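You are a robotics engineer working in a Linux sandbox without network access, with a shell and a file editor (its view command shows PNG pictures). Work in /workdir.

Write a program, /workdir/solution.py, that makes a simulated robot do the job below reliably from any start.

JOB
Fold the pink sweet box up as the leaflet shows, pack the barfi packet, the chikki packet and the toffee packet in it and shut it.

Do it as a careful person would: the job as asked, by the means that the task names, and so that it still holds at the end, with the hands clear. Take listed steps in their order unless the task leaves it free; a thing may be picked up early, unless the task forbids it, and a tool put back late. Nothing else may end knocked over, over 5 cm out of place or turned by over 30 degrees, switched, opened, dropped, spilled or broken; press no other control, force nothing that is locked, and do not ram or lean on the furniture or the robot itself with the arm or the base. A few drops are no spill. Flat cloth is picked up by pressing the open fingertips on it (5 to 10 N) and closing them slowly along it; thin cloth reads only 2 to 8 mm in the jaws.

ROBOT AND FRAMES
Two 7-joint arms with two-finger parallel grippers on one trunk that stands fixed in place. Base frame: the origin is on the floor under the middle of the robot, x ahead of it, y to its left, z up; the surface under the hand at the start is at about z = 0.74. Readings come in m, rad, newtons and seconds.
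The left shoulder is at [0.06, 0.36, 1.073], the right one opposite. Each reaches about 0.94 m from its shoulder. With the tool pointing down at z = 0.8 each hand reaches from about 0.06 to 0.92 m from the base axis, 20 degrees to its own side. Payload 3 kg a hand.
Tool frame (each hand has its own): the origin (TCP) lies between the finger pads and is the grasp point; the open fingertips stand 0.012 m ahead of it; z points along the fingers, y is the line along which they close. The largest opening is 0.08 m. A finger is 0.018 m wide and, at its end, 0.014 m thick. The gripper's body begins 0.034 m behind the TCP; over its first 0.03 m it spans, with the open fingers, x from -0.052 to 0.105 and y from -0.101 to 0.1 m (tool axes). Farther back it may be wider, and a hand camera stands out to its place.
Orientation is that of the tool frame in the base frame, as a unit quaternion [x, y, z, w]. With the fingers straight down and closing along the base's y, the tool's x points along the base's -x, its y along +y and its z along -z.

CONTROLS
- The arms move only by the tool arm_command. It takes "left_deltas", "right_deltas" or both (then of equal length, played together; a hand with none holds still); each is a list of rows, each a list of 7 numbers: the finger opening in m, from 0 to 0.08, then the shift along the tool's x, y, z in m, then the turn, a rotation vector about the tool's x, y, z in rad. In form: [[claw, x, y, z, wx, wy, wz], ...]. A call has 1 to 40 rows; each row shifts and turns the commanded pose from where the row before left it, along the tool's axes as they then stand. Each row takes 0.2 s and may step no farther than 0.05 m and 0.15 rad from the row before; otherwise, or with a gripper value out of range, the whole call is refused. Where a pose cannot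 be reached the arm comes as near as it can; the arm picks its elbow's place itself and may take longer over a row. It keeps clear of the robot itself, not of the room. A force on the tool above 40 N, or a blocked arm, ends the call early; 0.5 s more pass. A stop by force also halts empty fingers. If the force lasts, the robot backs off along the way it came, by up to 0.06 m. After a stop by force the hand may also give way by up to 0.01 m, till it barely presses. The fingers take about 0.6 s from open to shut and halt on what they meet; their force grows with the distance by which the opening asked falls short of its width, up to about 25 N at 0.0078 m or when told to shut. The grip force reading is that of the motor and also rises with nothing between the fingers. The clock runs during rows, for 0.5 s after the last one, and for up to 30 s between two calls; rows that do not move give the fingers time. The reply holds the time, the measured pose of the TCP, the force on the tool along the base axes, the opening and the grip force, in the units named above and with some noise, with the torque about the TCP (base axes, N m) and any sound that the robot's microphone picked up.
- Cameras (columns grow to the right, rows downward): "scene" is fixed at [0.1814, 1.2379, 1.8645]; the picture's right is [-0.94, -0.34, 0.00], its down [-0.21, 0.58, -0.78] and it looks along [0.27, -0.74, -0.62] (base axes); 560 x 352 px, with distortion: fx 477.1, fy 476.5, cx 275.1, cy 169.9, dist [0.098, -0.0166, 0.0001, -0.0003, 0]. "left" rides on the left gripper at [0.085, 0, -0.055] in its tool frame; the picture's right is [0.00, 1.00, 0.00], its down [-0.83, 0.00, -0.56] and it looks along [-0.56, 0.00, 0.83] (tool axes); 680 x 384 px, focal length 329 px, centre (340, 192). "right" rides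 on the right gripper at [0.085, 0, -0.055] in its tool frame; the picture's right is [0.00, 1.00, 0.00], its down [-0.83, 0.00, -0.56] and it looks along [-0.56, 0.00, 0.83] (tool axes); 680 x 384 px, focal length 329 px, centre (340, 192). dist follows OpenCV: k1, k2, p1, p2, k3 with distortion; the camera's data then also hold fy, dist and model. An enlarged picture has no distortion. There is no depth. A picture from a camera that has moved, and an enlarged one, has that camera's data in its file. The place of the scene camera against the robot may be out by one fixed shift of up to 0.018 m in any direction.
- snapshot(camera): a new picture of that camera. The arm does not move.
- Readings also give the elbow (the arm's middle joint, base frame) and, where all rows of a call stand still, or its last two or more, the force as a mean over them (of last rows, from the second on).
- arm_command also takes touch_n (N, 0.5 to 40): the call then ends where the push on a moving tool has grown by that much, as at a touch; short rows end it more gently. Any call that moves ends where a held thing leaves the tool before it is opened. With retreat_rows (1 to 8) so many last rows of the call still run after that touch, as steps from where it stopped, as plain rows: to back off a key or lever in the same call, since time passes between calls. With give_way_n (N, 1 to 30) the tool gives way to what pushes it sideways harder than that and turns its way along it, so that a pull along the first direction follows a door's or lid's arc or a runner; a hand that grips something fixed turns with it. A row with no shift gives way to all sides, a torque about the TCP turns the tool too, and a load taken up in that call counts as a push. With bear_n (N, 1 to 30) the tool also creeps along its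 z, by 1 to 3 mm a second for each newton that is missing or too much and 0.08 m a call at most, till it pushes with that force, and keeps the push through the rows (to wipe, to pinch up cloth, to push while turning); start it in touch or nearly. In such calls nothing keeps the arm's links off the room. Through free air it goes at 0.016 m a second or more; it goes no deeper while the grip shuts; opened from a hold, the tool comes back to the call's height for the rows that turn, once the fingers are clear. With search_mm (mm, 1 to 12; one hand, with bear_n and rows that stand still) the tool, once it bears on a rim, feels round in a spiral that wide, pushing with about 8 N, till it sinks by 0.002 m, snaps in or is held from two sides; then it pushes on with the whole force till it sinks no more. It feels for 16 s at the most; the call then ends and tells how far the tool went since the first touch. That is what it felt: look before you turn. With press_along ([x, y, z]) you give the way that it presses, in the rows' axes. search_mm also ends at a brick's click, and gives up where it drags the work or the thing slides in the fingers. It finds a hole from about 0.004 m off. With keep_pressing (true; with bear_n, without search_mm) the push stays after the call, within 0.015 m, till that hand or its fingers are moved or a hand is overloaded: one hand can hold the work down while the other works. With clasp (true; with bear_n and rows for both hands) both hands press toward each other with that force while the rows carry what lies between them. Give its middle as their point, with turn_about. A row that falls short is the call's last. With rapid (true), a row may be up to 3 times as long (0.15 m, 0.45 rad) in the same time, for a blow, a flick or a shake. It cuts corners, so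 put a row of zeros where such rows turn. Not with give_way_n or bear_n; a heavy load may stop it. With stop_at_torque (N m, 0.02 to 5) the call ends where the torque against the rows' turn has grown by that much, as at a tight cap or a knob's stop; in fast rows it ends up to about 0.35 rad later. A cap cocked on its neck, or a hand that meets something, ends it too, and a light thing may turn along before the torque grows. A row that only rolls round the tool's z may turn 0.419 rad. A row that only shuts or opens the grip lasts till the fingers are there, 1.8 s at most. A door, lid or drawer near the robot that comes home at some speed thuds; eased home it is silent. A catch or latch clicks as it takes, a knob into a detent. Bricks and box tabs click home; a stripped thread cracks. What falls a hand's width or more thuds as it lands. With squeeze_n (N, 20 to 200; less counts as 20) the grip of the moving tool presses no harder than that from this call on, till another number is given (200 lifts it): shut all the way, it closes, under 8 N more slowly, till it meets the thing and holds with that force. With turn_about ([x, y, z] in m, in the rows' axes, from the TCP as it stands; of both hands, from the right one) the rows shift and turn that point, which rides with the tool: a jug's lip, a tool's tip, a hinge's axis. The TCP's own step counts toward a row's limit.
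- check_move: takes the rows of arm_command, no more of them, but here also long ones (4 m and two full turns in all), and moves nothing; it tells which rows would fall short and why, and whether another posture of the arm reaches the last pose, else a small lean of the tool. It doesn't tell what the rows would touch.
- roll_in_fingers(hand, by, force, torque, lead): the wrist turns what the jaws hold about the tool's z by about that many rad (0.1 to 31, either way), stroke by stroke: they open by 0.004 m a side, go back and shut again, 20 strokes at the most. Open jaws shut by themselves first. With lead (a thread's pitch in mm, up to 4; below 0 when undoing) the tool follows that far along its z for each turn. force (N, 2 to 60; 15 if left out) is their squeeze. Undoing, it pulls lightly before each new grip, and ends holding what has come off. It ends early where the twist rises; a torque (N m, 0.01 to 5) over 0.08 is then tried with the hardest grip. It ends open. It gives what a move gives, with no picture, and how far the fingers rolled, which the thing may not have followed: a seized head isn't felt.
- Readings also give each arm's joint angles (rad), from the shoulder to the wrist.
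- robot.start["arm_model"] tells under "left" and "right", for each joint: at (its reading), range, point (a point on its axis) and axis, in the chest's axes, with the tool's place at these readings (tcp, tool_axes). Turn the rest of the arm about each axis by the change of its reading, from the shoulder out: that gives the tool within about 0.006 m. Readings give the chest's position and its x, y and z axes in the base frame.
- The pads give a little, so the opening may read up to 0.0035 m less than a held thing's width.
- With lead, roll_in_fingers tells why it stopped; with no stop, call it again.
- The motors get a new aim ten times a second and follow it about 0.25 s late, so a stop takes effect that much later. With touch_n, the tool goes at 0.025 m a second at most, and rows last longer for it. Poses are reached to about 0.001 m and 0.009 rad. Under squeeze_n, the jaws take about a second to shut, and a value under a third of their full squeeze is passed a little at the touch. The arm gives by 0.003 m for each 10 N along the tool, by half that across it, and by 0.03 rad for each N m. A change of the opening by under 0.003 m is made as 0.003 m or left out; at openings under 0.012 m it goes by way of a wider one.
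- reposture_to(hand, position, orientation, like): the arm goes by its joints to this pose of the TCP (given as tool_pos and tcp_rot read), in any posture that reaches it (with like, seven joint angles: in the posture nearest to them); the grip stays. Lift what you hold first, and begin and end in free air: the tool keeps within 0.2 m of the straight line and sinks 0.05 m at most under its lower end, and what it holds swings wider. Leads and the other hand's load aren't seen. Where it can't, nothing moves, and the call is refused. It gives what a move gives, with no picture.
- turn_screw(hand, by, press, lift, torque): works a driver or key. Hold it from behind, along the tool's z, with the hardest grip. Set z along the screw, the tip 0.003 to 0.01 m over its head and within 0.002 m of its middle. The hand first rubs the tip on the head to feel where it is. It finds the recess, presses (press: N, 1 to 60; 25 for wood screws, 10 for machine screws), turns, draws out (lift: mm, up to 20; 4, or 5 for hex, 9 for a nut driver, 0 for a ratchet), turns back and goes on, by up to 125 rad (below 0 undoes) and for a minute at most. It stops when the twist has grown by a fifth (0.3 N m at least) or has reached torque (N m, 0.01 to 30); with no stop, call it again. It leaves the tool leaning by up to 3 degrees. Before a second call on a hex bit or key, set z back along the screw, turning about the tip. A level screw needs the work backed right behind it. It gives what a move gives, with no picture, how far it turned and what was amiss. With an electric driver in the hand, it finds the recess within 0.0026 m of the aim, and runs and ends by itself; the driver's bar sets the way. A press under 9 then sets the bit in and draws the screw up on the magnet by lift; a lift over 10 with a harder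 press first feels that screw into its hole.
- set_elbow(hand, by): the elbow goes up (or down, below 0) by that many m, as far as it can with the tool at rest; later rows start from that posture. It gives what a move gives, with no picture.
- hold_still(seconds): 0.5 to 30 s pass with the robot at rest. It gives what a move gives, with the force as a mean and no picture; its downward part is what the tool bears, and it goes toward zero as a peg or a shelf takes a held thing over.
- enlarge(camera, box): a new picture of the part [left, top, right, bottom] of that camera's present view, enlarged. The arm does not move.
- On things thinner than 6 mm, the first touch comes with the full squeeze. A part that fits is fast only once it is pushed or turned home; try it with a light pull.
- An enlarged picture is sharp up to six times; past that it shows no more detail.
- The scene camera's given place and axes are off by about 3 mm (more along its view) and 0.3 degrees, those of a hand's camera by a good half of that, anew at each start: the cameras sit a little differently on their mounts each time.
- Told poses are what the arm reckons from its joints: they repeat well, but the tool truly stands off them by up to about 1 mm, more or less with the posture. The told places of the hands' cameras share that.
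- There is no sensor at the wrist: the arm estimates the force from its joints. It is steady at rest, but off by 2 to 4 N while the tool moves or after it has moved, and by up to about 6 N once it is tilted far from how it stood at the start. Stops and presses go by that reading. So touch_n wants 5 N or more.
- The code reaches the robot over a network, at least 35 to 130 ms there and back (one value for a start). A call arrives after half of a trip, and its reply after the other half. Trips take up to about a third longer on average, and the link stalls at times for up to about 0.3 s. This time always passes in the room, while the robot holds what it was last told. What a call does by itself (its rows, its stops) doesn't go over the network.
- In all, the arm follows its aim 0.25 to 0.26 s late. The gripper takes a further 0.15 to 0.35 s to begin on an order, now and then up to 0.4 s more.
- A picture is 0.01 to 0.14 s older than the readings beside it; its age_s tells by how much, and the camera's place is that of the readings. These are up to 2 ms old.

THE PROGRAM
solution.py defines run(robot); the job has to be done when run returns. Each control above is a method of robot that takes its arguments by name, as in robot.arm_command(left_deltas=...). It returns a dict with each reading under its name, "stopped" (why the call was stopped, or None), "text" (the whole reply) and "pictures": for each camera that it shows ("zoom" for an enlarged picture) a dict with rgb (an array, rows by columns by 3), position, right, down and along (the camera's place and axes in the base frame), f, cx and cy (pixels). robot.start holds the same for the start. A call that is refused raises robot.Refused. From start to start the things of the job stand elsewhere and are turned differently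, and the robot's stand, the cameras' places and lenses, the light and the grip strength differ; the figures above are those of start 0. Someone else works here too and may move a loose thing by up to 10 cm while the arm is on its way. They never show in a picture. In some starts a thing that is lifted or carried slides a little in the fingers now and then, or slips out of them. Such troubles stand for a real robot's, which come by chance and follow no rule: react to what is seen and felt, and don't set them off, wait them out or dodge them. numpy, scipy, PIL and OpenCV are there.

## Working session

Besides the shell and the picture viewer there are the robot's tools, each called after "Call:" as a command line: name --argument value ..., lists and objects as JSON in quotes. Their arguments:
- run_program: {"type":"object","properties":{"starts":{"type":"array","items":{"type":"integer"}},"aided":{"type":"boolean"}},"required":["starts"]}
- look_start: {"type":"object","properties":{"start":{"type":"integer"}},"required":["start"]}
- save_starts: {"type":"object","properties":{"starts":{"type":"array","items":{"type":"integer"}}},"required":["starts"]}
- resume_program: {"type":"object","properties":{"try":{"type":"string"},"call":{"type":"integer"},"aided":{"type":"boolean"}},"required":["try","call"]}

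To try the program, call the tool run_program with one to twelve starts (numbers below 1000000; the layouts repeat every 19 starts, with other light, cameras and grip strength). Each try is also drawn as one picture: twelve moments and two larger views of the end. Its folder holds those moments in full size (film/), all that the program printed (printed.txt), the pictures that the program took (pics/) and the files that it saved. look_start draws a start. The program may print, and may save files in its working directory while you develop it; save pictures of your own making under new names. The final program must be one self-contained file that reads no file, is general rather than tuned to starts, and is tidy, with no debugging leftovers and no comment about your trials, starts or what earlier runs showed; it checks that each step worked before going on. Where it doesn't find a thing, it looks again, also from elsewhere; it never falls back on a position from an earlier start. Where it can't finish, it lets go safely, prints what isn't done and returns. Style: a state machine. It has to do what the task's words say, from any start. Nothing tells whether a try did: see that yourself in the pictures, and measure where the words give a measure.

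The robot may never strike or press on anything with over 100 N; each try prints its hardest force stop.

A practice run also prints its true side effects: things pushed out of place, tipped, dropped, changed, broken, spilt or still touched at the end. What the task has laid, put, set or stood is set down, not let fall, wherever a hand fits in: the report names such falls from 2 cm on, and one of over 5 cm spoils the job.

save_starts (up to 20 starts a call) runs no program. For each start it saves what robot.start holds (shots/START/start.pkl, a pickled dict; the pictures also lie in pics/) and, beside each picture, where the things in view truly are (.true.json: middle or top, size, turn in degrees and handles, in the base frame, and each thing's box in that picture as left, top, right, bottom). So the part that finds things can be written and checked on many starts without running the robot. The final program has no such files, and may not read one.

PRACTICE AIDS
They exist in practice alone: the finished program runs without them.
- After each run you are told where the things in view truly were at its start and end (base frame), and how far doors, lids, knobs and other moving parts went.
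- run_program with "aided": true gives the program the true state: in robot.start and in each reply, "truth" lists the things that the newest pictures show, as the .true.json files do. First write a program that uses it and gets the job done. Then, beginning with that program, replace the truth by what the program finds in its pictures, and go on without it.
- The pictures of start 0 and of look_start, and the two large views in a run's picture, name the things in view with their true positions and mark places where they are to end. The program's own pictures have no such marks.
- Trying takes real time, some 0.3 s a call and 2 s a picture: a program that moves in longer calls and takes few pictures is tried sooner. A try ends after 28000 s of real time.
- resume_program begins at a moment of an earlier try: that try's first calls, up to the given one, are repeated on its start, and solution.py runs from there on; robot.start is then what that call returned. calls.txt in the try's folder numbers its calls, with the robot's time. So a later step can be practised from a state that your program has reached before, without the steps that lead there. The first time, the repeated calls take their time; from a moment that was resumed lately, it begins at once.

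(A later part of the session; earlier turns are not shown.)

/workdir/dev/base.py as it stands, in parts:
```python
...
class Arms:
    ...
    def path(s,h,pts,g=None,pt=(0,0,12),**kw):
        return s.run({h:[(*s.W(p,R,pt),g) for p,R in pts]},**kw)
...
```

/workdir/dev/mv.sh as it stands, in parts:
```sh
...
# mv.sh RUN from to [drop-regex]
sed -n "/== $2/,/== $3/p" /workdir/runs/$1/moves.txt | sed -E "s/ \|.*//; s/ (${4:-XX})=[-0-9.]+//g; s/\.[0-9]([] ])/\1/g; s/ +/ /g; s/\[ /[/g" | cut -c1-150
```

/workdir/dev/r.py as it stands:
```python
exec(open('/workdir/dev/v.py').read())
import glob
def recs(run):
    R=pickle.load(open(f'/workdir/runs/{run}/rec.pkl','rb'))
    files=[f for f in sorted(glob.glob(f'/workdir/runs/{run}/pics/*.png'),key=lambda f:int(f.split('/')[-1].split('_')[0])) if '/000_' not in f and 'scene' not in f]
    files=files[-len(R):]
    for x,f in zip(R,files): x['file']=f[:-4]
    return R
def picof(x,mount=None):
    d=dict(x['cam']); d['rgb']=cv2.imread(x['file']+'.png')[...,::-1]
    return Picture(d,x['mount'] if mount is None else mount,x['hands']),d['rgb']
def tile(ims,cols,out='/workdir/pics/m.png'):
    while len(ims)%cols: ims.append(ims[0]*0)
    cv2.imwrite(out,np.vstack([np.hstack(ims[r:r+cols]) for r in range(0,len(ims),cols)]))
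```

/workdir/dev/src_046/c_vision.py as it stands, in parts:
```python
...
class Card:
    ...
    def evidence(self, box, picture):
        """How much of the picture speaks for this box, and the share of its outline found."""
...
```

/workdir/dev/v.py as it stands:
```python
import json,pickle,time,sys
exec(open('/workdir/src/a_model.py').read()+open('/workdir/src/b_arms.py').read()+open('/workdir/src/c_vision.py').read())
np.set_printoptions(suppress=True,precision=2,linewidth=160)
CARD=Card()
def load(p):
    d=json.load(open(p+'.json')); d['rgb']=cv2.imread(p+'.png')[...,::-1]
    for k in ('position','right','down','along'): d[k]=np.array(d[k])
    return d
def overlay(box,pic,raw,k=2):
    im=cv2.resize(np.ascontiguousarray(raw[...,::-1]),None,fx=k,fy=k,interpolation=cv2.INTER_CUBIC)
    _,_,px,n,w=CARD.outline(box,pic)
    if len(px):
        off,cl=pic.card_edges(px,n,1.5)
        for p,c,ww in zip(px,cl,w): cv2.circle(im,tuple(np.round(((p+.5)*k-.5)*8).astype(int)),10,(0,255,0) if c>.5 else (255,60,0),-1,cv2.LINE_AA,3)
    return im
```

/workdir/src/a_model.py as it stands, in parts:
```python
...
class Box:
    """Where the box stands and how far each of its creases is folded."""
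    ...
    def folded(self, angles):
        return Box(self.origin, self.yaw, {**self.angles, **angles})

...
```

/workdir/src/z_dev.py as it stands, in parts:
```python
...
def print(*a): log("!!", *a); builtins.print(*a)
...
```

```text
truly, at the start (base frame, m): pink sweet box middle [0.422, 0.163, 0.741], turned -70.0 degrees; barfi packet middle [0.586, -0.14, 0.758], turned 177.0 degrees; pink sweet box inside top [0.426, 0.164, 0.743], turned -70.0 degrees; chikki packet middle [0.582, -0.225, 0.758], turned 177.0 degrees; toffee packet middle [0.578, -0.31, 0.758], turned 177.0 degrees; pink sweet box tuck flap middle [0.668, 0.252, 0.741], turned to -0.0 degrees (shut 90.0, open 0.0); pink sweet box lid middle [0.589, 0.224, 0.741], turned to -0.0 degrees (shut 90.0, open 0.0); pink sweet box right lid wing middle [0.625, 0.122, 0.741], turned to 0.0 degrees (shut 90.0, open 0.0); sweets board middle [0.582, -0.225, 0.745], turned 177.0 degrees; pink sweet box left lid wing middle [0.551, 0.325, 0.741], turned to 0.0 degrees (shut 90.0, open 0.0); pink sweet box back wall middle [0.506, 0.194, 0.741], turned to -0.0 degrees (shut 90.0, open 0.0); sweet box leaflet middle [0.839, 0.044, 0.873], turned -93.0 degrees; pink sweet box right back ear middle [0.544, 0.086, 0.741], turned to 0.0 degrees (shut 90.0, open 0.0); pink sweet box left back ear middle [0.466, 0.3, 0.741], turned to 0.0 degrees (shut 90.0, open 0.0); pink sweet box right inner wall middle [0.492, -0.031, 0.741], turned to 0.0 degrees (shut 90.0, open 0.0); pink sweet box right wall top middle [0.479, 0.005, 0.741], turned to 0.0 degrees (shut 90.0, open 0.0)
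truly, at the end (base frame, m): pink sweet box right wall top middle [0.529, 0.075, 0.813], turned to 89.4 degrees (shut 90.0, open 0.0); pink sweet box left wall top middle [0.52, 0.256, 0.813], turned to 90.3 degrees (shut 90.0, open 0.0); pink sweet box right lid wing middle [0.53, 0.084, 0.784], turned to 90.4 degrees (shut 90.0, open 0.0); pink sweet box right outer wall middle [0.529, 0.072, 0.777], turned to 89.6 degrees (shut 90.0, open 0.0); pink sweet box left lid wing middle [0.522, 0.247, 0.784], turned to 90.8 degrees (shut 90.0, open 0.0); pink sweet box left outer wall middle [0.519, 0.259, 0.777], turned to 89.6 degrees (shut 90.0, open 0.0); pink sweet box right inner wall middle [0.528, 0.079, 0.778], turned to 90.0 degrees (shut 90.0, open 0.0); pink sweet box left inner wall middle [0.52, 0.252, 0.778], turned to 89.2 degrees (shut 90.0, open 0.0); pink sweet box lid middle [0.524, 0.166, 0.811], turned to 90.8 degrees (shut 90.0, open 0.0); pink sweet box back wall middle [0.577, 0.168, 0.777], turned to 91.1 degrees (shut 90.0, open 0.0); pink sweet box tuck flap middle [0.473, 0.163, 0.777], turned to 88.8 degrees (shut 90.0, open 0.0); pink sweet box front wall middle [0.47, 0.163, 0.777], turned to 89.3 degrees (shut 90.0, open 0.0); sweets board middle [0.582, -0.225, 0.745], turned 177.0 degrees; sweet box leaflet middle [0.839, 0.044, 0.873], turned -93.0 degrees
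truly, parts that move: pink sweet box tuck flap turns from 90 (shut) to 0 (open) degrees: -0 at the start, -0 to 129.3 on the way, 88.8 at the end; pink sweet box lid turns from 90 (shut) to 0 (open) degrees: -0 at the start, -106.2 to 90.8 on the way, 90.8 at the end; pink sweet box right lid wing turns from 90 (shut) to 0 (open) degrees: 0 at the start, -1.5 to 154 on the way, 90.4 at the end; pink sweet box left lid wing turns from 90 (shut) to 0 (open) degrees: 0 at the start, -1.5 to 154.4 on the way, 90.8 at the end; pink sweet box back wall turns from 90 (shut) to 0 (open) degrees: -0 at the start, -0 to 148.3 on the way, 91.1 at the end; pink sweet box right back ear turns from 90 (shut) to 0 (open) degrees: 0 at the start, -27.8 to 146.8 on the way, 89.5 at the end; pink sweet box left back ear turns from 90 (shut) to 0 (open) degrees: 0 at the start, -27.8 to 149.6 on the way, 89.5 at the end; pink sweet box right inner wall turns from 90 (shut) to 0 (open) degrees: 0 at the start, 0 to 105.1 on the way, 90 at the end
pack the chikki packet: the fingers had no room beside the chikki packet
The box is packed and shut.

start 36: the program ran to its end; ended at 1073 s after 706 calls; force stops 0; side effects: none; picture: runs/049_start36/film.png
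truly, at the start (base frame, m): pink sweet box middle [0.508, 0.132, 0.741], turned -109.0 degrees; barfi packet middle [0.49, -0.208, 0.758], turned -139.0 degrees; pink sweet box inside top [0.512, 0.131, 0.743], turned -109.0 degrees; chikki packet middle [0.545, -0.272, 0.758], turned -139.0 degrees; toffee packet middle [0.601, -0.336, 0.758], turned -139.0 degrees; sweets board middle [0.545, -0.272, 0.745], turned -139.0 degrees; pink sweet box back wall middle [0.593, 0.103, 0.741], turned to -0.0 degrees (shut 90.0, open 0.0); pink sweet box front wall middle [0.423, 0.16, 0.741], turned to 0.0 degrees (shut 90.0, open 0.0); pink sweet box left outer wall middle [0.549, 0.254, 0.741], turned to -0.0 degrees (shut 90.0, open 0.0); pink sweet box left back ear middle [0.628, 0.212, 0.741], turned to 0.0 degrees (shut 90.0, open 0.0); pink sweet box left front ear middle [0.461, 0.268, 0.741], turned to -0.0 degrees (shut 90.0, open 0.0); pink sweet box right outer wall middle [0.467, 0.01, 0.741], turned to -0.0 degrees (shut 90.0, open 0.0); pink sweet box left wall top middle [0.561, 0.291, 0.741], turned to 0.0 degrees (shut 90.0, open 0.0); pink sweet box right back ear middle [0.555, -0.004, 0.741], turned to 0.0 degrees (shut 90.0, open 0.0); pink sweet box right front ear middle [0.388, 0.052, 0.741], turned to -0.0 degrees (shut 90.0, open 0.0); pink sweet box lid middle [0.676, 0.075, 0.741], turned to -0.0 degrees (shut 90.0, open 0.0)
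truly, at the end (base frame, m): pink sweet box right wall top middle [0.551, 0.077, 0.813], turned to 89.7 degrees (shut 90.0, open 0.0); pink sweet box left wall top middle [0.543, 0.257, 0.813], turned to 89.4 degrees (shut 90.0, open 0.0); pink sweet box right lid wing middle [0.552, 0.085, 0.785], turned to 89.2 degrees (shut 90.0, open 0.0); pink sweet box right outer wall middle [0.552, 0.073, 0.777], turned to 89.6 degrees (shut 90.0, open 0.0); pink sweet box left lid wing middle [0.545, 0.249, 0.785], turned to 90.4 degrees (shut 90.0, open 0.0); pink sweet box left outer wall middle [0.543, 0.26, 0.777], turned to 89.6 degrees (shut 90.0, open 0.0); pink sweet box right inner wall middle [0.551, 0.08, 0.778], turned to 89.7 degrees (shut 90.0, open 0.0); pink sweet box left inner wall middle [0.543, 0.253, 0.778], turned to 90.1 degrees (shut 90.0, open 0.0); pink sweet box lid middle [0.548, 0.167, 0.811], turned to 90.3 degrees (shut 90.0, open 0.0); pink sweet box back wall middle [0.601, 0.169, 0.777], turned to 91.0 degrees (shut 90.0, open 0.0); pink sweet box tuck flap middle [0.496, 0.164, 0.778], turned to 89.4 degrees (shut 90.0, open 0.0); pink sweet box front wall middle [0.493, 0.164, 0.777], turned to 89.3 degrees (shut 90.0, open 0.0); sweets board middle [0.545, -0.272, 0.745], turned -139.0 degrees; sweet box leaflet middle [0.929, -0.017, 0.873], turned -105.0 degrees
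truly, parts that move: pink sweet box back wall turns from 90 (shut) to 0 (open) degrees: -0 at the start, -0.2 to 147.7 on the way, 91 at the end; pink sweet box front wall turns from 90 (shut) to 0 (open) degrees: 0 at the start, 0 to 141.5 on the way, 89.3 at the end; pink sweet box left outer wall turns from 90 (shut) to 0 (open) degrees: -0 at the start, -0 to 90.4 on the way, 89.6 at the end; pink sweet box left back ear turns from 90 (shut) to 0 (open) degrees: 0 at the start, -27.2 to 150.1 on the way, 89.5 at the end; pink sweet box left front ear turns from 90 (shut) to 0 (open) degrees: -0 at the start, -10.5 to 147.6 on the way, 89.5 at the end; pink sweet box right outer wall turns from 90 (shut) to 0 (open) degrees: -0 at the start, -0.1 to 90.4 on the way, 89.6 at the end; pink sweet box left wall top turns from 90 (shut) to 0 (open) degrees: 0 at the start, 0 to 99.1 on the way, 89.4 at the end; pink sweet box right back ear turns from 90 (shut) to 0 (open) degrees: 0 at the start, -27.2 to 149 on the way, 89.5 at the end
raise the back wall: the fingers did not get round the front wall
raise the back wall: the fingers did not get round the front wall
raise the back wall: the front wall is not between the fingers
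raise the back wall: the front wall is not between the fingers
raise the back wall: the front wall is not between the fingers
The box is packed and shut.
```

```bash
cd /workdir; sed -n '/== pack the toffee/,$p' runs/049_start19/log.txt | cut -c1-190 | head -12; awk '/== pack the chikki/{f=1} f' runs/049_start19/moves.txt | sed -E 's/ [A-Za-z]+=[-0-9.]+//g; s/ true.*\|/ |/; s/ le\[[^]]*\] \[[^]]*\]//; s/\.[0-9]([] ])/\1/g; s/ +/ /g' | cut -c1-150 | sed -n '1,6p;18,36p'
```

```text
== pack the toffee packet #474 t=752
  fit#478 toffee 1.00 [ 598.2 -339.9  762.9  156.2] (array([ 2.2,  0.1, -3.1]), np.float64(0.2), 0)
  fit#480 toffee 1.00 [ 597.4 -340.6  763.4  156.1] (array([ 1.4, -0.6, -2.6]), np.float64(0.1), 0)
  fit#482 toffee 1.00 [ 598.3 -340.8  764.4  156.2] (array([ 2.3, -0.8, -1.6]), np.float64(0.2), 0)
   >> #487 the right wrist leant on something, up to 51 N
   >> #487 stopped in row 12 (right hand): the arm was blocked (hand on something outside); the commanded pose is now the measured one
!! pack the toffee packet: a move was stopped: stopped in row 12 (right hand): the arm was blocked (hand on something outside); the commanded pose is now the measured one
   >> #490 the right wrist leant on something, up to 29 N
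   >> #490 stopped in row 4 (right hand): the arm was blocked; the commanded pose is now the measured one
!! pack the toffee packet: a move was stopped: stopped in row 4 (right hand): the arm was blocked; the commanded pose is now the measured one
   >> #493 the right wrist leant on something, up to 36 N
   >> #493 stopped in row 2 (right hand): the arm was blocked; the commanded pose is now the measured one
== pack the chikki packet
#449 713 r[ 7 -200 230. ] F[0 0 0] g79 | re[ 185. -280 1363] [ 35. 12. -4. 118. 14. 46. -69.]
#450 714 l[ 12. 260 229] F[1 1 0] g79 | re[ 185. -280 1363] [ 35. 12. -4. 117. 13. 46. -68.]
#451 717 r[ -25. -444. 319] F[ 0 -1 0] g79 | re[ 130 -352 1392. ] [ 25. -2. -16. 119. 2. 77. 9.]
#453 720 r[ 119 -448 168] F[ 1 -1. -0] g79 | re[ 306. -301. 1280] [ 20. 37. -21. 88. 22. 79. 17.]
#455 722 r[ 69. -426 67] F[ 0 -1 0] g67 | re[ 269. -270 1307] [ 31. 30. -20. 120. 19. 33. 21.]
#470 747 r[-10. -1 165] F[ 0 -1. -0] g50 | re[ 142 -95 1244] [ 85. 48. -48. 89. 35. 55. 119.]
#471 747 l[ 11 200. 229. ] F[ 0 -0 0] g79 | re[ 142 -95 1244] [ 85. 48. -48. 89. 35. 55. 119.]
#473 751 r[ 32 -0 199] F[ 1. 0 -3] g79 | re[ 302 -145 1123] [ 45. 67. -16. 29. 26. 100. 37.]
== pack the toffee packet
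#475 755 r[ 8 -200 229] F[-1 -0 1] g79 | re[ 181 -274. 1363] [ 42. 13. -12. 118. 16. 46. -70.]
#476 756 l[ 13 260 229. ] F[ 1 0 -0] g79 | re[ 182 -273. 1363] [ 42. 13. -12. 117. 16. 46. -70.]
#477 759 r[ -25 -443 318] F[ 1 0 -1] g79 | re[ 129 -355 1392] [ 33. -3. -24. 119. 1. 77. 9.]
#479 761 r[ 84 -525 167] F[ 0 -1 0] g79 | re[ 290 -310 1299] [ 22. 33. -30. 97. 23. 77. 8.]
#481 763 r[ 34 -504 66] F[ 0 -0 -1. ] g71 | re[ 256 -282. 1322] [ 32. 27. -28. 128. 26. 30. 8.]
#483 764 r[ 33 -505 29] F[ 0 -2 0] g71 M[34 13 9. ] | re[ 278 -277. 1301. ] [ 29. 32. -24. 127. 29. 27. 5.]
#484 766 r[ 34. -504 25] F[-0 -1 1] g71 M[18 10 7. ] touch | re[ 281. -277 1298] [ 29. 32. -24. 127. 30. 27. 5.]
#485 767 r[ 33 -504 24] F[-0 0 6] g72 M[48 4 9. ] | re[ 280 -278. 1299] [ 28. 32. -23. 127. 30. 26. 5.]
#486 768 r[ 33 -505 97] F[ 0 -1 -1] g71 | re[ 238 -291 1337] [ 34. 23. -30. 129. 21. 33. 11.]
#487 772 r[ 37 -530 141] F[-0 -0 -0] g0 touch | re[ 238 -329 1344] [ 24. 21. -33. 123. 48. 56. 45.]
#488 773 l[ 11 200 228] F[-0 1 0. ] g79 | re[ 238 -329 1344] [ 24. 21. -33. 123. 48. 56. 45.]
#489 774 r[ 37 -530 141] F[-0 -1 -0] g12 | re[ 238 -329 1344] [ 24. 21. -33. 123. 48. 56. 45.]
#490 775 r[ 37. -542 165] F[-0 -1. 0] g12 touch | re[ 228. -336 1352] [ 24. 18. -34. 122. 45. 58. 47.]
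#491 776 l[ 12 199 229. ] F[1 1 0] g79 | re[ 228. -336 1352] [ 24. 18. -34. 122. 45. 58. 47.]
#492 777 r[ 37 -542 165] F[-0 -1. 0] g23 | re[ 228. -336 1352] [ 24. 18. -34. 122. 45. 58. 47.]
```

```bash
cd /workdir && sed -n '/== pack the toffee/,$p' runs/049_start20/log.txt | cut -c1-170 | head -16; awk '/== pack the toffee/{f=1} f' runs/049_start20/moves.txt | sed -E 's/ [A-Za-z]+=[-0-9.]+//g; s/ true.*\|/ |/; s/ le\[[^]]*\] \[[^]]*\]//; s/\.[0-9]([] ])/\1/g; s/ +/ /g' | cut -c1-150 | sed -n '11,40p'
```

```text
== pack the toffee packet #498 t=780
  fit#502 toffee 1.00 [ 608.9 -349.5  762.5   51.3] (array([ 1.9, -1.5, -3.5]), np.float64(0.3), 0)
  fit#504 toffee 1.00 [ 608.2 -347.1  763.4   51.1] (array([ 1.2,  0.9, -2.6]), np.float64(0.1), 0)
  fit#506 toffee 1.00 [ 609.  -346.7  764.    51.1] (array([ 2. ,  1.3, -2. ]), np.float64(0.1), 0)
  look#514l 0.88 at [551.6 166.6] -0.5 true[-0.2 -0.6] 0.2 B=89 L=-63 
   >> #515 heard: thud
   >> #515 stopped in row 6 (right hand): the held thing left the tool; the commanded pose is now the measured one
!! pack the toffee packet: a move was stopped: stopped in row 6 (right hand): the held thing left the tool; the commanded pose is now the measured one
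  look#523l 0.87 at [551.8 166.7] -0.5 true[-0.3 -0.7] 0.2 B=89 L=-63 rw=94/92 
  look#532l 0.84 at [552.5 167.5] 0.3 true[-0.2 -0.6] 0.2 B=89 L=-62 
   >> #533 right hand out of reach, approached as far as the arm can: row 4 (row 4: joint 7 at its end (1 is at the shoulder); short by 0.007 m and 0.122 rad)
   >> #535 right hand out of reach, approached as far as the arm can: row 1 (row 1: joint 7 at its end (1 is at the shoulder); short by 0.009 m and 0.122 rad)
   >> #536 right hand out of reach, approached as far as the arm can: row 1 (row 1: joint 7 at its end (1 is at the shoulder); short by 0.007 m and 0.122 rad)
   >> #537 the right upper arm leant on something, up to 55 N
   >> #537 stopped in row 9 (right hand): the arm was blocked (upper arm on something outside); the commanded pose is now the measured one
!! pack the toffee packet: a move was stopped: stopped in row 9 (right hand): the arm was blocked (upper arm on something outside); the commanded pose is now the measured
#511 801 r[ 60 -514 84] F[-1 0 0] g48 | re[ 252 -291 1328] [ 30. 25. -28. 127. 22. 32. -65.]
#512 806 r[ -29 -249 89] F[-2 0 0] g48 | re[ 134 -150 1312. ] [ 87. 32. -52. 131. 44. 30. 92.]
#513 807 l[ 8. 200 229] F[ 0 0 -3] g80 | re[ 135 -150 1313. ] [ 87. 32. -52. 131. 44. 30. 92.]
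#515 809 r[ -13 -105 140. ] F[-0 2 -0] g28 touch | re[ 121 -116 1281. ] [ 91. 40. -53. 110. 38. 45. 109.]
#516 810 l[ 7 200 229] F[-0 -1 -2] g80 | re[ 121 -116 1281. ] [ 91. 40. -53. 110. 38. 45. 109.]
#517 811 r[ -13 -105 140] F[-2. 2 -0] g12 | re[ 120 -115 1282. ] [ 91. 40. -53. 110. 38. 45. 109.]
#518 812 r[ -21 -105 209] F[-1 1 -0] g12 | re[ 104 -143 1313] [ 97. 34. -60. 110. 31. 50. 113.]
#519 813 r[ -22 -105 259] F[-1 1 -0] g12 | re[ 91. -150 1321] [103. 33. -68. 108. 31. 57. 113.]
#520 817 r[ -23 -165 320] F[-1 1 -0] g12 | re[ 126. -244 1370] [ 92. 13. -58. 109. 12. 65. 30.]
#521 820 r[ 12 -200 229] F[-1 2 1] g79 | re[ 159. -239 1360] [ 72. 16. -43. 117. 27. 49. -77.]
#522 820 l[ 7 200 229] F[-1 1 -2] g80 | re[ 159. -239 1360] [ 72. 16. -43. 117. 27. 48. -77.]
#524 825 r[ 34. 0 199] F[-2 1 0] g79 | re[ 286 -134 1140. ] [ 53. 66. -35. 36. 43. 100. 35.]
#526 828 r[ 11. -199 229] F[-0 1 0] g79 | re[ 159 -240 1360. ] [ 71. 16. -42. 118. 26. 48. -76.]
#527 834 r[ -13 -173 79] F[-1 0 0] g0 | re[ 321 -351 1268] [ -12. 43. 50. 114. -47. 46. -203.]
#528 840 r[-12 -58 80] F[-0 -0 2. ] g0 | re[ 339. -279. 1223] [ 4. 52. 48. 96. -47. 54. -199.]
#529 842 r[-13 -69 79] F[-1 2 1] g0 | re[ 338 -286. 1227. ] [ 3. 51. 48. 98. -47. 53. -199.]
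#530 843 r[-12 -69 170] F[-0 0 0] g0 | re[ 315 -299. 1267] [ -1. 44. 54. 98. -40. 60. -202.]
#531 844 l[ 7 200 229] F[ 0 0 -2] g80 | re[ 315. -298 1267] [ -1. 44. 54. 98. -40. 60. -202.]
#533 846 r[ -4. -56. 175] F[-1 0 1] g79 | re[ 385 -338 1068. ] [ -10. 94. 101. 89. -90. 99. -209.]
#535 847 r[ -4 -55 175] F[-1 0 2] g79 | re[ 386. -337. 1068] [ -10. 94. 100. 89. -90. 99. -209.]
#536 848 r[ -4 -55 175] F[-1 0 2] g79 | re[ 386. -337. 1068] [ -10. 94. 100. 89. -90. 99. -209.]
#537 851 r[ -16 -156 149] F[-2 0 1. ] g0 touch | re[ 372. -440. 1125] [ -29. 80. 89. 109. -81. 85. -191.]
#538 851 l[ 10 200 229] F[-0 0 -3. ] g80 | re[ 372. -440. 1125] [ -29. 80. 89. 109. -81. 85. -191.]
#539 853 r[ -16 -156 149] F[-2 0 1. ] g12 | re[ 372. -440. 1125] [ -29. 80. 89. 109. -81. 85. -191.]
#540 854 r[ -16 -157 219] F[-3 -0 -0] g12 | re[ 367. -438 1154. ] [ -29. 76. 95. 107. -76. 90. -192.]
#541 855 r[ -16 -157 259] F[-1 0 -1] g12 | re[ 362 -434. 1172] [ -29. 74. 98. 105. -72. 93. -193.]
#542 857 r[ -16 -169 271] F[-0 1 0] g12 | re[ 378 -429 1095] [ -26. 91. 110. 105. -85. 109. -209.]
#543 858 r[ -16 -169 271] F[-1 2 0] g80 | re[ 378 -429 1095] [ -26. 91. 110. 105. -85. 109. -209.]
#544 859 l[ 10 200. 229] F[-0 1 -2] g80 | re[ 378 -428 1095. ] [ -26. 91. 110. 105. -85. 109. -209.]
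#546 860 r[ -16 -169 271] F[-1 2. 0] g80 | re[ 378 -428 1095. ] [ -26. 91. 110. 105. -85. 109. -209.]
```

```bash
cd /workdir && sed -n '/== pack the barfi/,$p' runs/049_start27/log.txt | cut -c1-140 | head -32; echo; sed -n '/== fold the flap/,$p' runs/049_start34/log.txt | cut -c1-170 | head -12
```

```text
== pack the barfi packet #404 t=674
  fit#413 barfi 1.00 [ 655.  -377.9  760.8   97.4] (array([ 2. , -0.9, -5.2]), np.float64(0.4), 0)
  fit#415 barfi 0.89 [ 652.9 -377.8  760.7   97.5] (array([-0.1, -0.8, -5.3]), np.float64(0.5), 0)
  fit#417 barfi 0.83 [ 652.9 -378.7  761.9   97.4] (array([-0.1, -1.7, -4.1]), np.float64(0.4), 0)
   >> #422 stopped in row 4 (right hand): the held thing left the tool; the commanded pose is now the measured one
!! pack the barfi packet: a move was stopped: stopped in row 4 (right hand): the held thing left the tool; the commanded pose is now the mea
  look#433l 0.80 at [558.1 165.2] 0.8 true[ 0.5 -0.2] 0.1 B=89 L=-64 rw=93/90 
  fit#439 barfi 1.00 [ 656.8 -376.7  760.7   98.1] (array([ 1.8, -0.7, -5.3]), np.float64(0.1), 0)
  fit#441 barfi 0.91 [ 653.8 -376.7  760.6   98.1] (array([-1.2, -0.7, -5.4]), np.float64(0.1), 0)
  fit#443 barfi 0.83 [ 653.8 -377.6  762.    98.2] (array([-1.2, -1.6, -4. ]), np.float64(0.2), 0)
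  look#451l 0.83 at [558.6 164.5] 1.0 true[0.  0.5] -0.1 B=89 L=-63 rw=94/90 
  look#459l 0.82 at [557.6 164.9] 0.8 true[0.6 0. ] 0.1 B=89 L=-63 T=72/69 rw=94/90 
== pack the chikki packet #461 t=770
  fit#465 chikki 1.00 [ 740.  -367.   760.8   97.4] (array([ 2. , -1. , -5.2]), np.float64(0.4), 0)
  fit#467 chikki 0.75 [ 737.2 -366.4  762.1   97.4] (array([-0.8, -0.4, -3.9]), np.float64(0.4), 0)
  fit#469 chikki 0.85 [ 737.  -367.3  763.6   97.5] (array([-1. , -1.3, -2.4]), np.float64(0.5), 0)
  look#477l 0.84 at [557.6 164.8] 0.9 true[0.6 0.2] -0.0 B=89 L=-63 rw=94/90 
   >> #478 heard: thud
   >> #478 stopped in row 5 (right hand): the held thing left the tool; the commanded pose is now the measured one
!! pack the chikki packet: a move was stopped: stopped in row 5 (right hand): the held thing left the tool; the commanded pose is now the me
  look#486l 0.83 at [557.7 165. ] 0.9 true[0.6 0. ] -0.0 B=89 L=-63 rw=94/90 
  look#495l 0.82 at [559.7 171.7] 4.6 true[0.6 0. ] 0.1 B=89 L=-60 T=74/69 rw=94/91 
   >> #496 right hand out of reach, approached as far as the arm can: row 13 (row 13: the arm is stretched; short by 0.008 m and 0.105 rad)
  look#504l 0.80 at [561.6 177.6] 7.4 true[-0.1 -0.3] 0.1 B=89 L=-60 T=72/69 rw=94/91 
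   >> #505 right hand out of reach, approached as far as the arm can: row 12 (row 12: the arm is stretched; short by 0.004 m and 0.052 rad)
  look#513l 0.78 at [562.6 178.5] 8.4 true[ 0.4 -0.5] 0.2 B=89 L=-62 rw=95/91 
   >> #514 right hand out of reach, approached as far as the arm can: row 12 (row 12: the arm is stretched; short by 0.006 m and 0.087 rad)
  look#522l 0.83 at [563.7 178.2] 8.8 true[-0.  -0.3] -0.1 B=89 L=-62/-65 rw=93/88 
   >> #523 right hand out of reach, approached as far as the arm can: row 12 (row 12: the arm is stretched; short by 0.006 m and 0.087 rad)
  look#531l 0.79 at [564.4 178.4] 9.3 true[-0.6 -0.4] -0.2 B=89 L=-62/-65 rw=94/91 
   >> #532 right hand out of reach, approached as far as the arm can: row 12 (row 12: the arm is stretched; short by 0.008 m and 0.087 rad)
  look#540l 0.80 at [565.1 178.3] 9.7 true[-0.6 -0.4] -0.2 B=89 L=-62/-66 rw=93/90 

== fold the flap #410 t=655
  look#412l 0.79 at [559.5 168.4] 1.6 true[-2.3 -1.9] -1.2 B=89 T=12 rw=94/91 
  look#415l 0.78 at [559.1 168.4] 1.5 true[-1.9 -1.9] -1.1 B=89 rw=94/91 
  look#425l 0.84 at [558.  169.1] 1.2 true[-1.  -1.8] 0.0 B=89 L=-65 T=37 
  look#428l 0.82 at [557.4 169.5] 1.1 true[-0.4 -2.3] -0.0 B=89 L=-65 
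  look#438l 0.76 at [556.4 169.4] 1.4 true[ 0.6 -1.6] -0.1 B=89 L=-65 T=38 
  look#441l 0.75 at [556.4 169.4] 1.4 true[ 0.6 -1.7] -0.2 B=89 L=-65 
  look#451l 0.70 at [556.5 169.7] 1.3 true[ 0.4 -2. ] 0.0 B=89 L=-64 T=33 
  look#454l 0.69 at [557.1 169.5] 1.3 true[-0.2 -1.9] -0.1 B=89 L=-64 2.6s
  look#464l 0.71 at [556.4 169.8] 1.2 true[ 0.5 -2.1] 0.0 B=89 L=-64 T=33 
  look#467l 0.70 at [556.6 169.8] 1.2 true[ 0.3 -2.2] 0.0 B=89 L=-64 
  look#478l 0.66 at [556.7 169.6] 1.3 true[ 0.1 -1.8] -0.1 B=89 L=-64 T=35 3.8s
```

```bash
cd /workdir && sed -n '/== lift the front/,/== fold the back wall/p' runs/049_start36/log.txt | cut -c1-150; grep '^==' runs/049_start33/log.txt | tr '\n' ';' | sed 's/== //g; s/ the / /g'
```

```text
== lift the front wall #14 t=21
  look#16l 0.97 at [508.4 130.8] -18.6 true[-1.   0.8] 0.0 F=0 
  look#23l 0.97 at [508.5 131.1] -18.7 true[-0.8  0.5] 0.1  
  look#31l 0.97 at [508.9 130.9] -19.1 true[-0.5  1. ] 0.0 F=14 
== fold the front wall #31 t=45
  look#33l 0.97 at [509.2 131.2] -19.1 true[-0.6  0.6] 0.1 F=15 
  look#41l 0.97 at [507.7 130.2] -19.2 true[-0.8  0.6] 0.1  
  look#47l 0.81 at [509.2 129.6] -19.2 true[-1.7  1.6] -0.2 F=95 
== raise the back wall #47 t=76
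  look#49l 0.77 at [508.8 129.8] -19.2 true[-1.3  1.5] -0.2 B=-1 
  look#57l 0.80 at [507.2 129.6] -19.4 true[-1.3  1. ] -0.0 F=120/83 
!! raise the back wall: the fingers did not get round the front wall
  look#65l 0.80 at [507.2 129.7] -19.4 true[-1.2  0.9] 0.0 F=124/83 B=-1 lfe=-4/-1 
  look#69l 0.81 at [507.3 129.6] -19.3 true[-1.4  1. ] -0.0 F=129/83 lfe=-4/-1 
!! raise the back wall: the fingers did not get round the front wall
  look#77l 0.80 at [507.1 130.2] -19.4 true[-1.   0.7] 0.1 F=140/82 B=-0 lfe=-7/-1 
  look#81l 0.81 at [507.2 129.9] -19.4 true[-1.2  0.9] 0.0 F=142/82 lfe=-8/-1 
!! raise the back wall: the front wall is not between the fingers
  look#92l 0.73 at [493.7 132.1] -21.9 true[-1.2  1.1] -0.0 F=121/69 B=-1 lfe=-10/-1 
  look#96l 0.74 at [493.7 132.2] -21.9 true[-1.2  1. ] -0.0 F=126/69 lfe=-11/-1 
!! raise the back wall: the front wall is not between the fingers
  look#107l 0.72 at [481.6 133.7] -24.4 true[-1.1  1. ] -0.1 F=120/66 B=-1 lfe=-12/-1 
  look#111l 0.74 at [481.5 134. ] -24.4 true[-0.9  0.7] -0.0 F=99/66 lfe=-13/-1 rfe=-4/-1 
!! raise the back wall: the front wall is not between the fingers
  look#122l 0.90 at [468.6 137.1] -26.6 true[-1.1  0.7] -0.1 F=84/66 B=-1 lfe=-10/-1 
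  look#126l 0.93 at [468.8 137.1] -26.6 true[-1.3  0.8] -0.1  
  look#134l 0.96 at [533.5 179.3] -0.2 true[-0.5  0.7] 0.1  
  look#153l 0.90 at [533.7 175.5] -0.1 true[-0.5  0.7] 0.1 B=45 
== fold the back wall #153 t=234
find blank #0 t=0;calibrate cameras #3 t=3;lift front wall #14 t=22;fold front wall #30 t=45;raise back wall #46 t=77;fold back wall #83 t=142;fold right back ear #104 t=192;fold right front ear #134 t=242;fold left back ear #148 t=269;fold left front ear #181 t=321;straighten back wall #196 t=350;roll left wall #206 t=361;roll right wall #332 t=513;fold right wing #445 t=646;fold left wing #470 t=684;fold flap #503 t=734;pack barfi packet #520 t=764;pack chikki packet #551 t=811;pack toffee packet #577 t=852;tuck flap in #603 t=894;press lid shut #643 t=963;end #652 t=1006;
```

```bash
cd /workdir && cat > dev/t4.py <<'E'
import sys; sys.path[:0]=['dev','.']
from r import *
def get(run,call):
    x=[x for x in recs(run) if x['call']==call][0]; pic,raw=picof(x); return x,pic,raw,Box(*x['out'])
if __name__=='__main__':
    ims=[]
    for run,call,ang in (('049_start36',57,{'front':83}),('049_start34',425,{'flap':72})):
        x,pic,raw,b=get(run,call)
        n=list(ang)[0]
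        print([(a,round(CARD.evidence(b.folded({n:a}),pic)[0]),round(CARD.evidence(b.folded({n:a}),pic)[1],2)) for a in range(int(ang[n])-40,int(ang[n])+45,5)])
        ims+=[overlay(b,pic,raw,1),overlay(b.folded(ang),pic,raw,1)]
    tile(ims,2)
E
python3 dev/t4.py
```

```text
[(43, 14, np.float64(0.73)), (48, 13, np.float64(0.73)), (53, 13, np.float64(0.73)), (58, 14, np.float64(0.73)), (63, 16, np.float64(0.74)), (68, 19, np.float64(0.74)), (73, 23, np.float64(0.77)), (78, 32, np.float64(0.8)), (83, 100, np.float64(0.96)), (88, 91, np.float64(0.96)), (93, 108, np.float64(0.83)), (98, 114, np.float64(0.82)), (103, 118, np.float64(0.82)), (108, 121, np.float64(0.82)), (113, 121, np.float64(0.8)), (118, 122, np.float64(0.8)), (123, 124, np.float64(0.8))]
[(32, 88, np.float64(0.82)), (37, 90, np.float64(0.84)), (42, 87, np.float64(0.83)), (47, 86, np.float64(0.84)), (52, 86, np.float64(0.84)), (57, 86, np.float64(0.84)), (62, 87, np.float64(0.85)), (67, 89, np.float64(0.86)), (72, 89, np.float64(0.86)), (77, 87, np.float64(0.84)), (82, 83, np.float64(0.81)), (87, 82, np.float64(0.81)), (92, 79, np.float64(0.8)), (97, 79, np.float64(0.83)), (102, 78, np.float64(0.85)), (107, 78, np.float64(0.85)), (112, 74, np.float64(0.81))]
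```

View /workdir/pics/m.png

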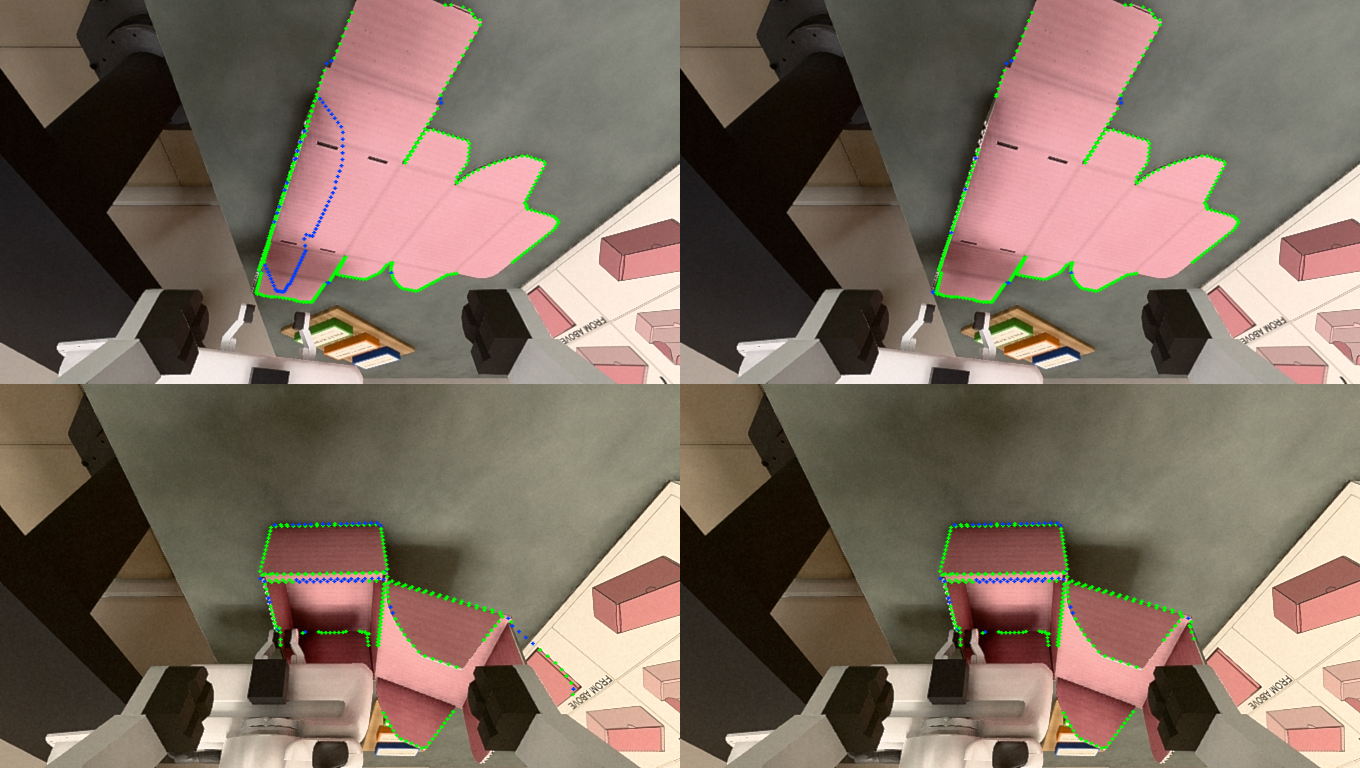

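```bash
cd /workdir && nproc; sed -n '/== straighten/,/== fold the right wing/p' runs/049_start33/log.txt | cut -c1-150; cat dev/rl.sh; for s in 19 20 23 25 27 29 30 31 33 34 35 36; do echo -n "$s: "; awk '/^== /{split($0,a,"#"); split(a[2],b," "); if(n~/roll/) printf "%s ", b[1]-c; n=a[1]; c=b[1]} /click/{printf "c"}' runs/049_start$s/log.txt; echo; done
```

```text
2
== straighten the back wall #196 t=350
  look#198l 0.90 at [585.3 178.8] 0.0 true[-1.1  1.3] -0.1 B=71 
  look#201l 0.90 at [585.4 179. ] 0.0 true[-1.2  1.1] -0.1 B=71 rfe=85/87 
  look#206l 0.89 at [584.9 178.7] -0.0 true[-0.7  1.4] -0.1 B=88 
== roll the left wall #206 t=361
  look#208l 0.88 at [585.  178.9] 0.0 true[-0.8  1.2] -0.1 B=88 lo=0 lt=0 li=0 
  look#211l 0.87 at [585.  178.8] -0.0 true[-0.8  1.3] -0.1 B=88 
   >> #235 stopped in row 14 (left hand): the held thing left the tool; the commanded pose is now the measured one
  look#290l 0.88 at [584.4 178.9] 0.2 true[-1.1  1.1] -0.2 B=87 lo=90 lt=90 li=90 
  look#294l 0.85 at [584.2 178.7] 0.1 true[-0.9  1.4] -0.2 B=87 
   >> #323 heard: click, click
  look#332l 0.86 at [583.5 179.6] 0.1 true[-0.7  1.3] -0.1 B=89 lo=90 lt=90 li=90 rfe=84/87 
== roll the right wall #332 t=513
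  look#339r 0.94 at [582.5 180.9] -0.1 true[-0.5 -0.6] 0.1 B=88 ro=0 rt=0 ri=0 
  look#343r 0.90 at [582.5 180.2] -0.1 true[-0.6 -0.1] 0.1 B=88 
  look#354r 0.90 at [584.  265.8] -0.1 true[-0.1 -0.7] 0.0 B=88 rfe=91/87 
   >> #380 stopped in row 14 (right hand): the held thing left the tool; the commanded pose is now the measured one
   >> #434 heard: click, click
  look#445r 0.79 at [585.2 264.5] -0.7 true[-1.6 -0.6] 0.9 B=88 ro=90 rt=90 ri=90 
== fold the right wing #445 t=646
#!/bin/bash
# rl.sh RUN l|r [from to]: the roll in detail
python3 - "$@" <<'P'
import sys,re
run,s=sys.argv[1:3]; lo,hi=(int(x) for x in (sys.argv[3:5] or (0,9999)))
log=open(f'/workdir/runs/{run}/log.txt').read()
for l in open(f'/workdir/runs/{run}/moves.txt'):
    m=re.match(r'#(\d+) (\S+) '+s+r'\[(.*?)\] F\[(.*?)\] g(\S+)',l)
    if not m or not lo<=int(m[1])<=hi: continue
    p=[float(x) for x in m[3].split()]; F=[float(x) for x in m[4].split()]
    if abs(p[1])>115 or p[2]>112 or f'{s}t=' not in l: continue
    A=dict(re.findall(r' (\w+)=([-.\d]+)',l.split('|')[0])); o,t,i=(float(A.get(s+k,'nan')) for k in 'oti')
    print(m[1],f'v{abs(p[1]):.1f} z{p[2]:.1f} F{F[0]:.0f},{F[1]:.0f},{F[2]:.0f} g{m[5]} o{o:.0f} t{t:.0f} sum{o+t+i-90:.1f}','B'+A.get('B','')[:2],*[x[:20] for x in re.findall(f'>> #{m[1]} (.*)',log)])
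P
19: c65 c69 
20: c75 c81 
23: c54 c68 
25: c49 c68 
27: c51 c68 
29: c59 c87 
30: c55 c71 
31: c61 c67 
33: c126 c113 
34: c56 c89 
35: c50 c74 
36: c128 c96 
```

```bash
cd /workdir && dev/rl.sh 049_start33 l 228 330 | awk '{printf "%s%s", $0, (NR%2?"  ||  ":"\n")}' | cut -c1-170; echo; dev/rl.sh 049_start25 l | tail -22 | awk '{printf "%s%s", $0, (NR%2?"  ||  ":"\n")}'
```

```text
228 v71.3 z31.3 F-0,5,16 g80.0 o90 t93 sum118.3 B86  ||  229 v76.2 z29.2 F1,3,17 g80.0 o90 t99 sum125.5 B86
230 v76.2 z29.2 F0,1,20 g80.0 o90 t99 sum125.6 B86  ||  231 v80.9 z27.9 F2,2,22 g80.0 o90 t99 sum131.9 B86
232 v84.6 z27.1 F-3,2,22 g80.0 o90 t99 sum137.2 B86  ||  234 v87.1 z32.2 F0,-3,-1 g80.0 o90 t99 sum136.4 B86
235 v82.5 z30.5 F0,-4,1 g26.0 o90 t99 sum159.0 B86 stopped in row 14 (l  ||  236 v82.9 z30.9 F0,-4,1 g29.4 o90 t99 sum157.0 B86
237 v88.6 z38.3 F0,-8,0 g19.7 o89 t90 sum164.0 B86  ||  238 v88.6 z38.3 F0,-8,0 g19.5 o89 t90 sum164.0 B86
239 v88.6 z39.5 F0,-6,0 g19.1 o89 t89 sum164.6 B86  ||  240 v88.6 z38.8 F-1,-7,3 g19.1 o89 t88 sum164.6 B86
241 v89.0 z40.1 F-0,-7,0 g18.7 o89 t87 sum165.3 B86  ||  242 v88.7 z39.2 F-1,-7,2 g18.7 o89 t86 sum165.4 B86
243 v89.5 z40.3 F-0,-7,1 g17.2 o89 t83 sum167.0 B86  ||  244 v89.6 z39.8 F-0,-7,2 g17.2 o89 t82 sum167.1 B86
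245 v89.6 z40.3 F0,-7,1 g16.8 o89 t81 sum167.6 B86  ||  246 v89.6 z39.5 F0,-6,3 g16.8 o89 t81 sum167.9 B86
247 v88.6 z39.7 F0,-2,1 g16.6 o89 t80 sum168.1 B86  ||  248 v87.9 z40.2 F1,-0,0 g16.4 o89 t80 sum168.3 B86
249 v87.9 z39.7 F1,-0,1 g16.4 o89 t80 sum168.4 B86  ||  250 v88.9 z37.5 F2,-5,2 g16.4 o89 t80 sum168.5 B86
251 v89.2 z35.8 F2,-5,2 g16.4 o89 t80 sum168.7 B86  ||  252 v90.0 z33.3 F2,-3,2 g16.2 o89 t78 sum169.5 B86
253 v90.0 z33.2 F2,-5,7 g16.2 o89 t78 sum169.5 B86  ||  254 v90.1 z33.2 F3,-6,10 g16.2 o89 t78 sum169.6 B86
255 v90.1 z33.1 F2,-8,17 g16.2 o89 t78 sum169.6 B86  ||  256 v90.3 z32.2 F3,-7,19 g16.2 o89 t77 sum169.8 B86
257 v90.0 z29.3 F0,-8,20 g16.6 o89 t77 sum169.9 B86  ||  258 v89.7 z28.8 F2,-7,23 g16.8 o89 t77 sum170.0 B86
259 v89.8 z28.7 F0,-5,24 g16.4 o89 t77 sum170.1 B86  ||  260 v89.8 z28.7 F2,-5,20 g16.4 o89 t77 sum170.2 B86
261 v89.8 z28.7 F1,-5,25 g16.4 o89 t77 sum170.2 B86  ||  262 v89.9 z28.8 F1,-5,22 g16.2 o89 t76 sum170.3 B86
263 v89.9 z28.8 F-1,-6,23 g16.2 o89 t76 sum170.4 B86  ||  264 v90.0 z28.8 F2,-6,22 g16.0 o89 t76 sum170.5 B86
265 v89.9 z28.8 F1,-6,22 g16.0 o89 t76 sum170.6 B86  ||  266 v90.0 z28.8 F1,-6,22 g15.8 o89 t76 sum170.7 B86
267 v90.0 z28.8 F1,-5,26 g15.8 o89 t76 sum170.8 B86  ||  268 v90.2 z29.1 F0,-4,5 g15.3 o89 t75 sum171.3 B86
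269 v89.5 z29.3 F1,-2,-0 g15.1 o89 t74 sum171.7 B86  ||  270 v90.7 z29.6 F1,-2,2 g12.4 o90 t70 sum175.5 B86
271 v91.0 z29.6 F4,-6,5 g12.4 o90 t70 sum175.5 B86  ||  272 v91.0 z29.5 F1,-5,12 g12.4 o90 t70 sum175.6 B86
273 v91.0 z29.5 F2,-7,15 g12.4 o90 t70 sum175.7 B86  ||  274 v91.0 z29.5 F1,-6,21 g12.4 o90 t70 sum175.7 B86
275 v91.0 z29.5 F-1,-6,28 g12.4 o90 t70 sum175.8 B86  ||  276 v91.1 z29.5 F-0,-6,28 g12.0 o90 t70 sum175.9 B86
277 v91.2 z29.5 F0,-6,22 g12.0 o90 t70 sum176.0 B86  ||  278 v91.2 z29.5 F-0,-6,28 g11.8 o90 t70 sum176.1 B86
279 v91.5 z29.2 F3,-3,4 g11.3 o90 t70 sum176.9 B86  ||  280 v90.7 z29.9 F5,-0,2 g9.2 o90 t69 sum180.1 B86
281 v90.9 z29.7 F2,-2,3 g10.5 o90 t69 sum178.7 B86  ||  282 v91.1 z29.7 F2,-4,6 g10.7 o90 t69 sum178.8 B86
283 v91.2 z29.6 F3,-6,12 g10.7 o90 t69 sum178.7 B86  ||  284 v91.3 z29.6 F2,-7,17 g10.7 o90 t69 sum178.7 B86
285 v91.3 z29.5 F-0,-7,24 g10.7 o90 t69 sum178.8 B86  ||  286 v91.4 z31.3 F2,-2,0 g23.7 o90 t69 sum178.7 B86
287 v91.7 z110.0 F1,-3,1 g23.7 o90 t69 sum178.7 B  ||  296 v87.3 z110.0 F2,-2,-0 g39.9 o90 t69 sum178.4 B
297 v87.6 z31.8 F-0,-3,-0 g39.9 o90 t70 sum178.3 B86  ||  298 v83.6 z30.0 F1,-2,-2 g27.9 o90 t70 sum178.0 B86
299 v91.1 z37.6 F2,-4,-2 g12.4 o90 t69 sum178.0 B86  ||  300 v90.8 z37.0 F0,-2,-2 g9.2 o90 t69 sum180.1 B86
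301 v90.7 z37.0 F-1,-0,-1 g9.2 o90 t69 sum180.2 B86  ||  302 v90.3 z35.8 F1,-5,-0 g13.0 o90 t71 sum174.0 B86
303 v90.5 z35.8 F0,-5,4 g12.6 o90 t71 sum174.3 B86  ||  304 v90.6 z34.9 F3,-6,7 g12.6 o90 t71 sum174.4 B86
305 v90.4 z32.6 F4,-9,8 g13.0 o90 t71 sum174.4 B86  ||  306 v90.3 z30.7 F3,-7,8 g13.0 o90 t71 sum174.5 B86
307 v90.5 z29.6 F3,-6,11 g13.2 o90 t71 sum174.4 B86  ||  308 v90.5 z29.6 F1,-5,19 g13.2 o90 t71 sum174.5 B86
309 v90.5 z29.5 F0,-7,22 g13.2 o90 t71 sum174.5 B86  ||  310 v90.5 z29.5 F1,-6,28 g13.2 o90 t71 sum174.5 B86
311 v90.6 z29.5 F1,-5,29 g12.8 o90 t71 sum174.5 B86  ||  312 v90.6 z29.5 F4,-6,24 g12.8 o90 t71 sum174.6 B86
313 v90.7 z29.6 F-0,-6,26 g12.6 o90 t71 sum174.7 B86  ||  314 v90.7 z29.6 F4,-6,24 g12.6 o90 t71 sum174.9 B86
315 v90.7 z29.6 F1,-4,25 g12.4 o90 t70 sum175.3 B86  ||  316 v90.9 z29.6 F1,-6,25 g12.2 o90 t70 sum175.5 B86
317 v90.9 z29.6 F0,-4,25 g12.0 o90 t70 sum175.7 B86  ||  318 v90.9 z29.6 F0,-4,22 g12.0 o90 t70 sum176.0 B86
319 v90.8 z29.6 F1,-4,30 g11.8 o90 t70 sum176.3 B86  ||  320 v91.8 z29.6 F3,-2,1 g10.1 o90 t69 sum178.7 B86
321 v91.7 z29.6 F-1,0,3 g9.2 o90 t72 sum180.4 B86  ||  322 v91.7 z28.9 F2,-2,-1 g10.5 o90 t79 sum179.2 B86
323 v91.9 z28.5 F3,-5,3 g10.5 o90 t81 sum179.1 B87 heard: click, click  ||  324 v91.7 z28.5 F2,-6,10 g10.5 o90 t81 sum179.1 B87
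325 v91.8 z28.4 F3,-6,14 g10.3 o90 t81 sum179.1 B87  ||  326 v91.5 z27.5 F2,-6,17 g10.7 o90 t89 sum179.9 B87
327 v91.5 z27.3 F0,-6,23 g10.7 o90 t90 sum180.0 B87  ||  328 v92.1 z28.4 F1,-3,0 g23.7 o90 t90 sum179.0 B88
329 v92.7 z110.2 F1,-2,-1 g23.7 o90 t90 sum179.0 B  ||  

271 v61.9 z46.4 F-0,0,-1 g2.9 o90 t89 sum179.0 B88  ||  272 v62.2 z46.6 F0,1,-0 g2.9 o90 t89 sum179.0 B88
273 v62.2 z46.6 F0,1,-0 g2.9 o90 t89 sum179.0 B88  ||  274 v62.1 z46.2 F-1,-1,9 g2.9 o90 t89 sum179.0 B88
275 v62.2 z46.1 F-1,-1,11 g2.9 o90 t89 sum179.0 B88  ||  326 v63.6 z51.1 F0,1,-1 g2.9 o90 t89 sum179.0 B89
327 v62.6 z50.3 F-0,1,-1 g2.9 o90 t89 sum179.0 B89  ||  328 v62.6 z50.3 F-0,1,-1 g2.9 o90 t89 sum179.0 B89
329 v62.6 z50.3 F-0,1,-1 g2.9 o90 t89 sum179.0 B89  ||  330 v63.7 z45.3 F-1,0,0 g2.9 o90 t89 sum179.0 B89
331 v63.4 z45.3 F-1,-1,13 g2.9 o90 t89 sum179.0 B89  ||  349 v60.9 z45.6 F-1,-1,-0 g2.9 o90 t89 sum179.0 B90
350 v60.9 z45.6 F-1,-0,-1 g29.8 o90 t89 sum179.0 B90  ||  502 v30.2 z95.5 F1,-0,1 g50.6 o90 t89 sum179.0 B90
503 v30.5 z91.4 F3,1,5 g50.6 o90 t89 sum179.0 B91  ||  505 v31.1 z103.2 F-1,2,-0 g49.9 o90 t89 sum179.0 B91 stopped in row 6 (le
506 v30.1 z110.5 F-2,0,1 g49.9 o90 t89 sum179.0 B91  ||  513 v30.8 z95.5 F2,2,1 g50.2 o90 t89 sum179.0 B91
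514 v30.7 z91.3 F2,1,2 g50.6 o90 t89 sum179.1 B91  ||  516 v30.7 z110.4 F0,2,-2 g49.9 o90 t89 sum179.1 B91
523 v0.1 z72.1 F-1,2,2 g0.0 onan t89 sumnan B91  ||  525 v0.1 z86.2 F1,1,-3 g0.0 onan t89 sumnan B91
```

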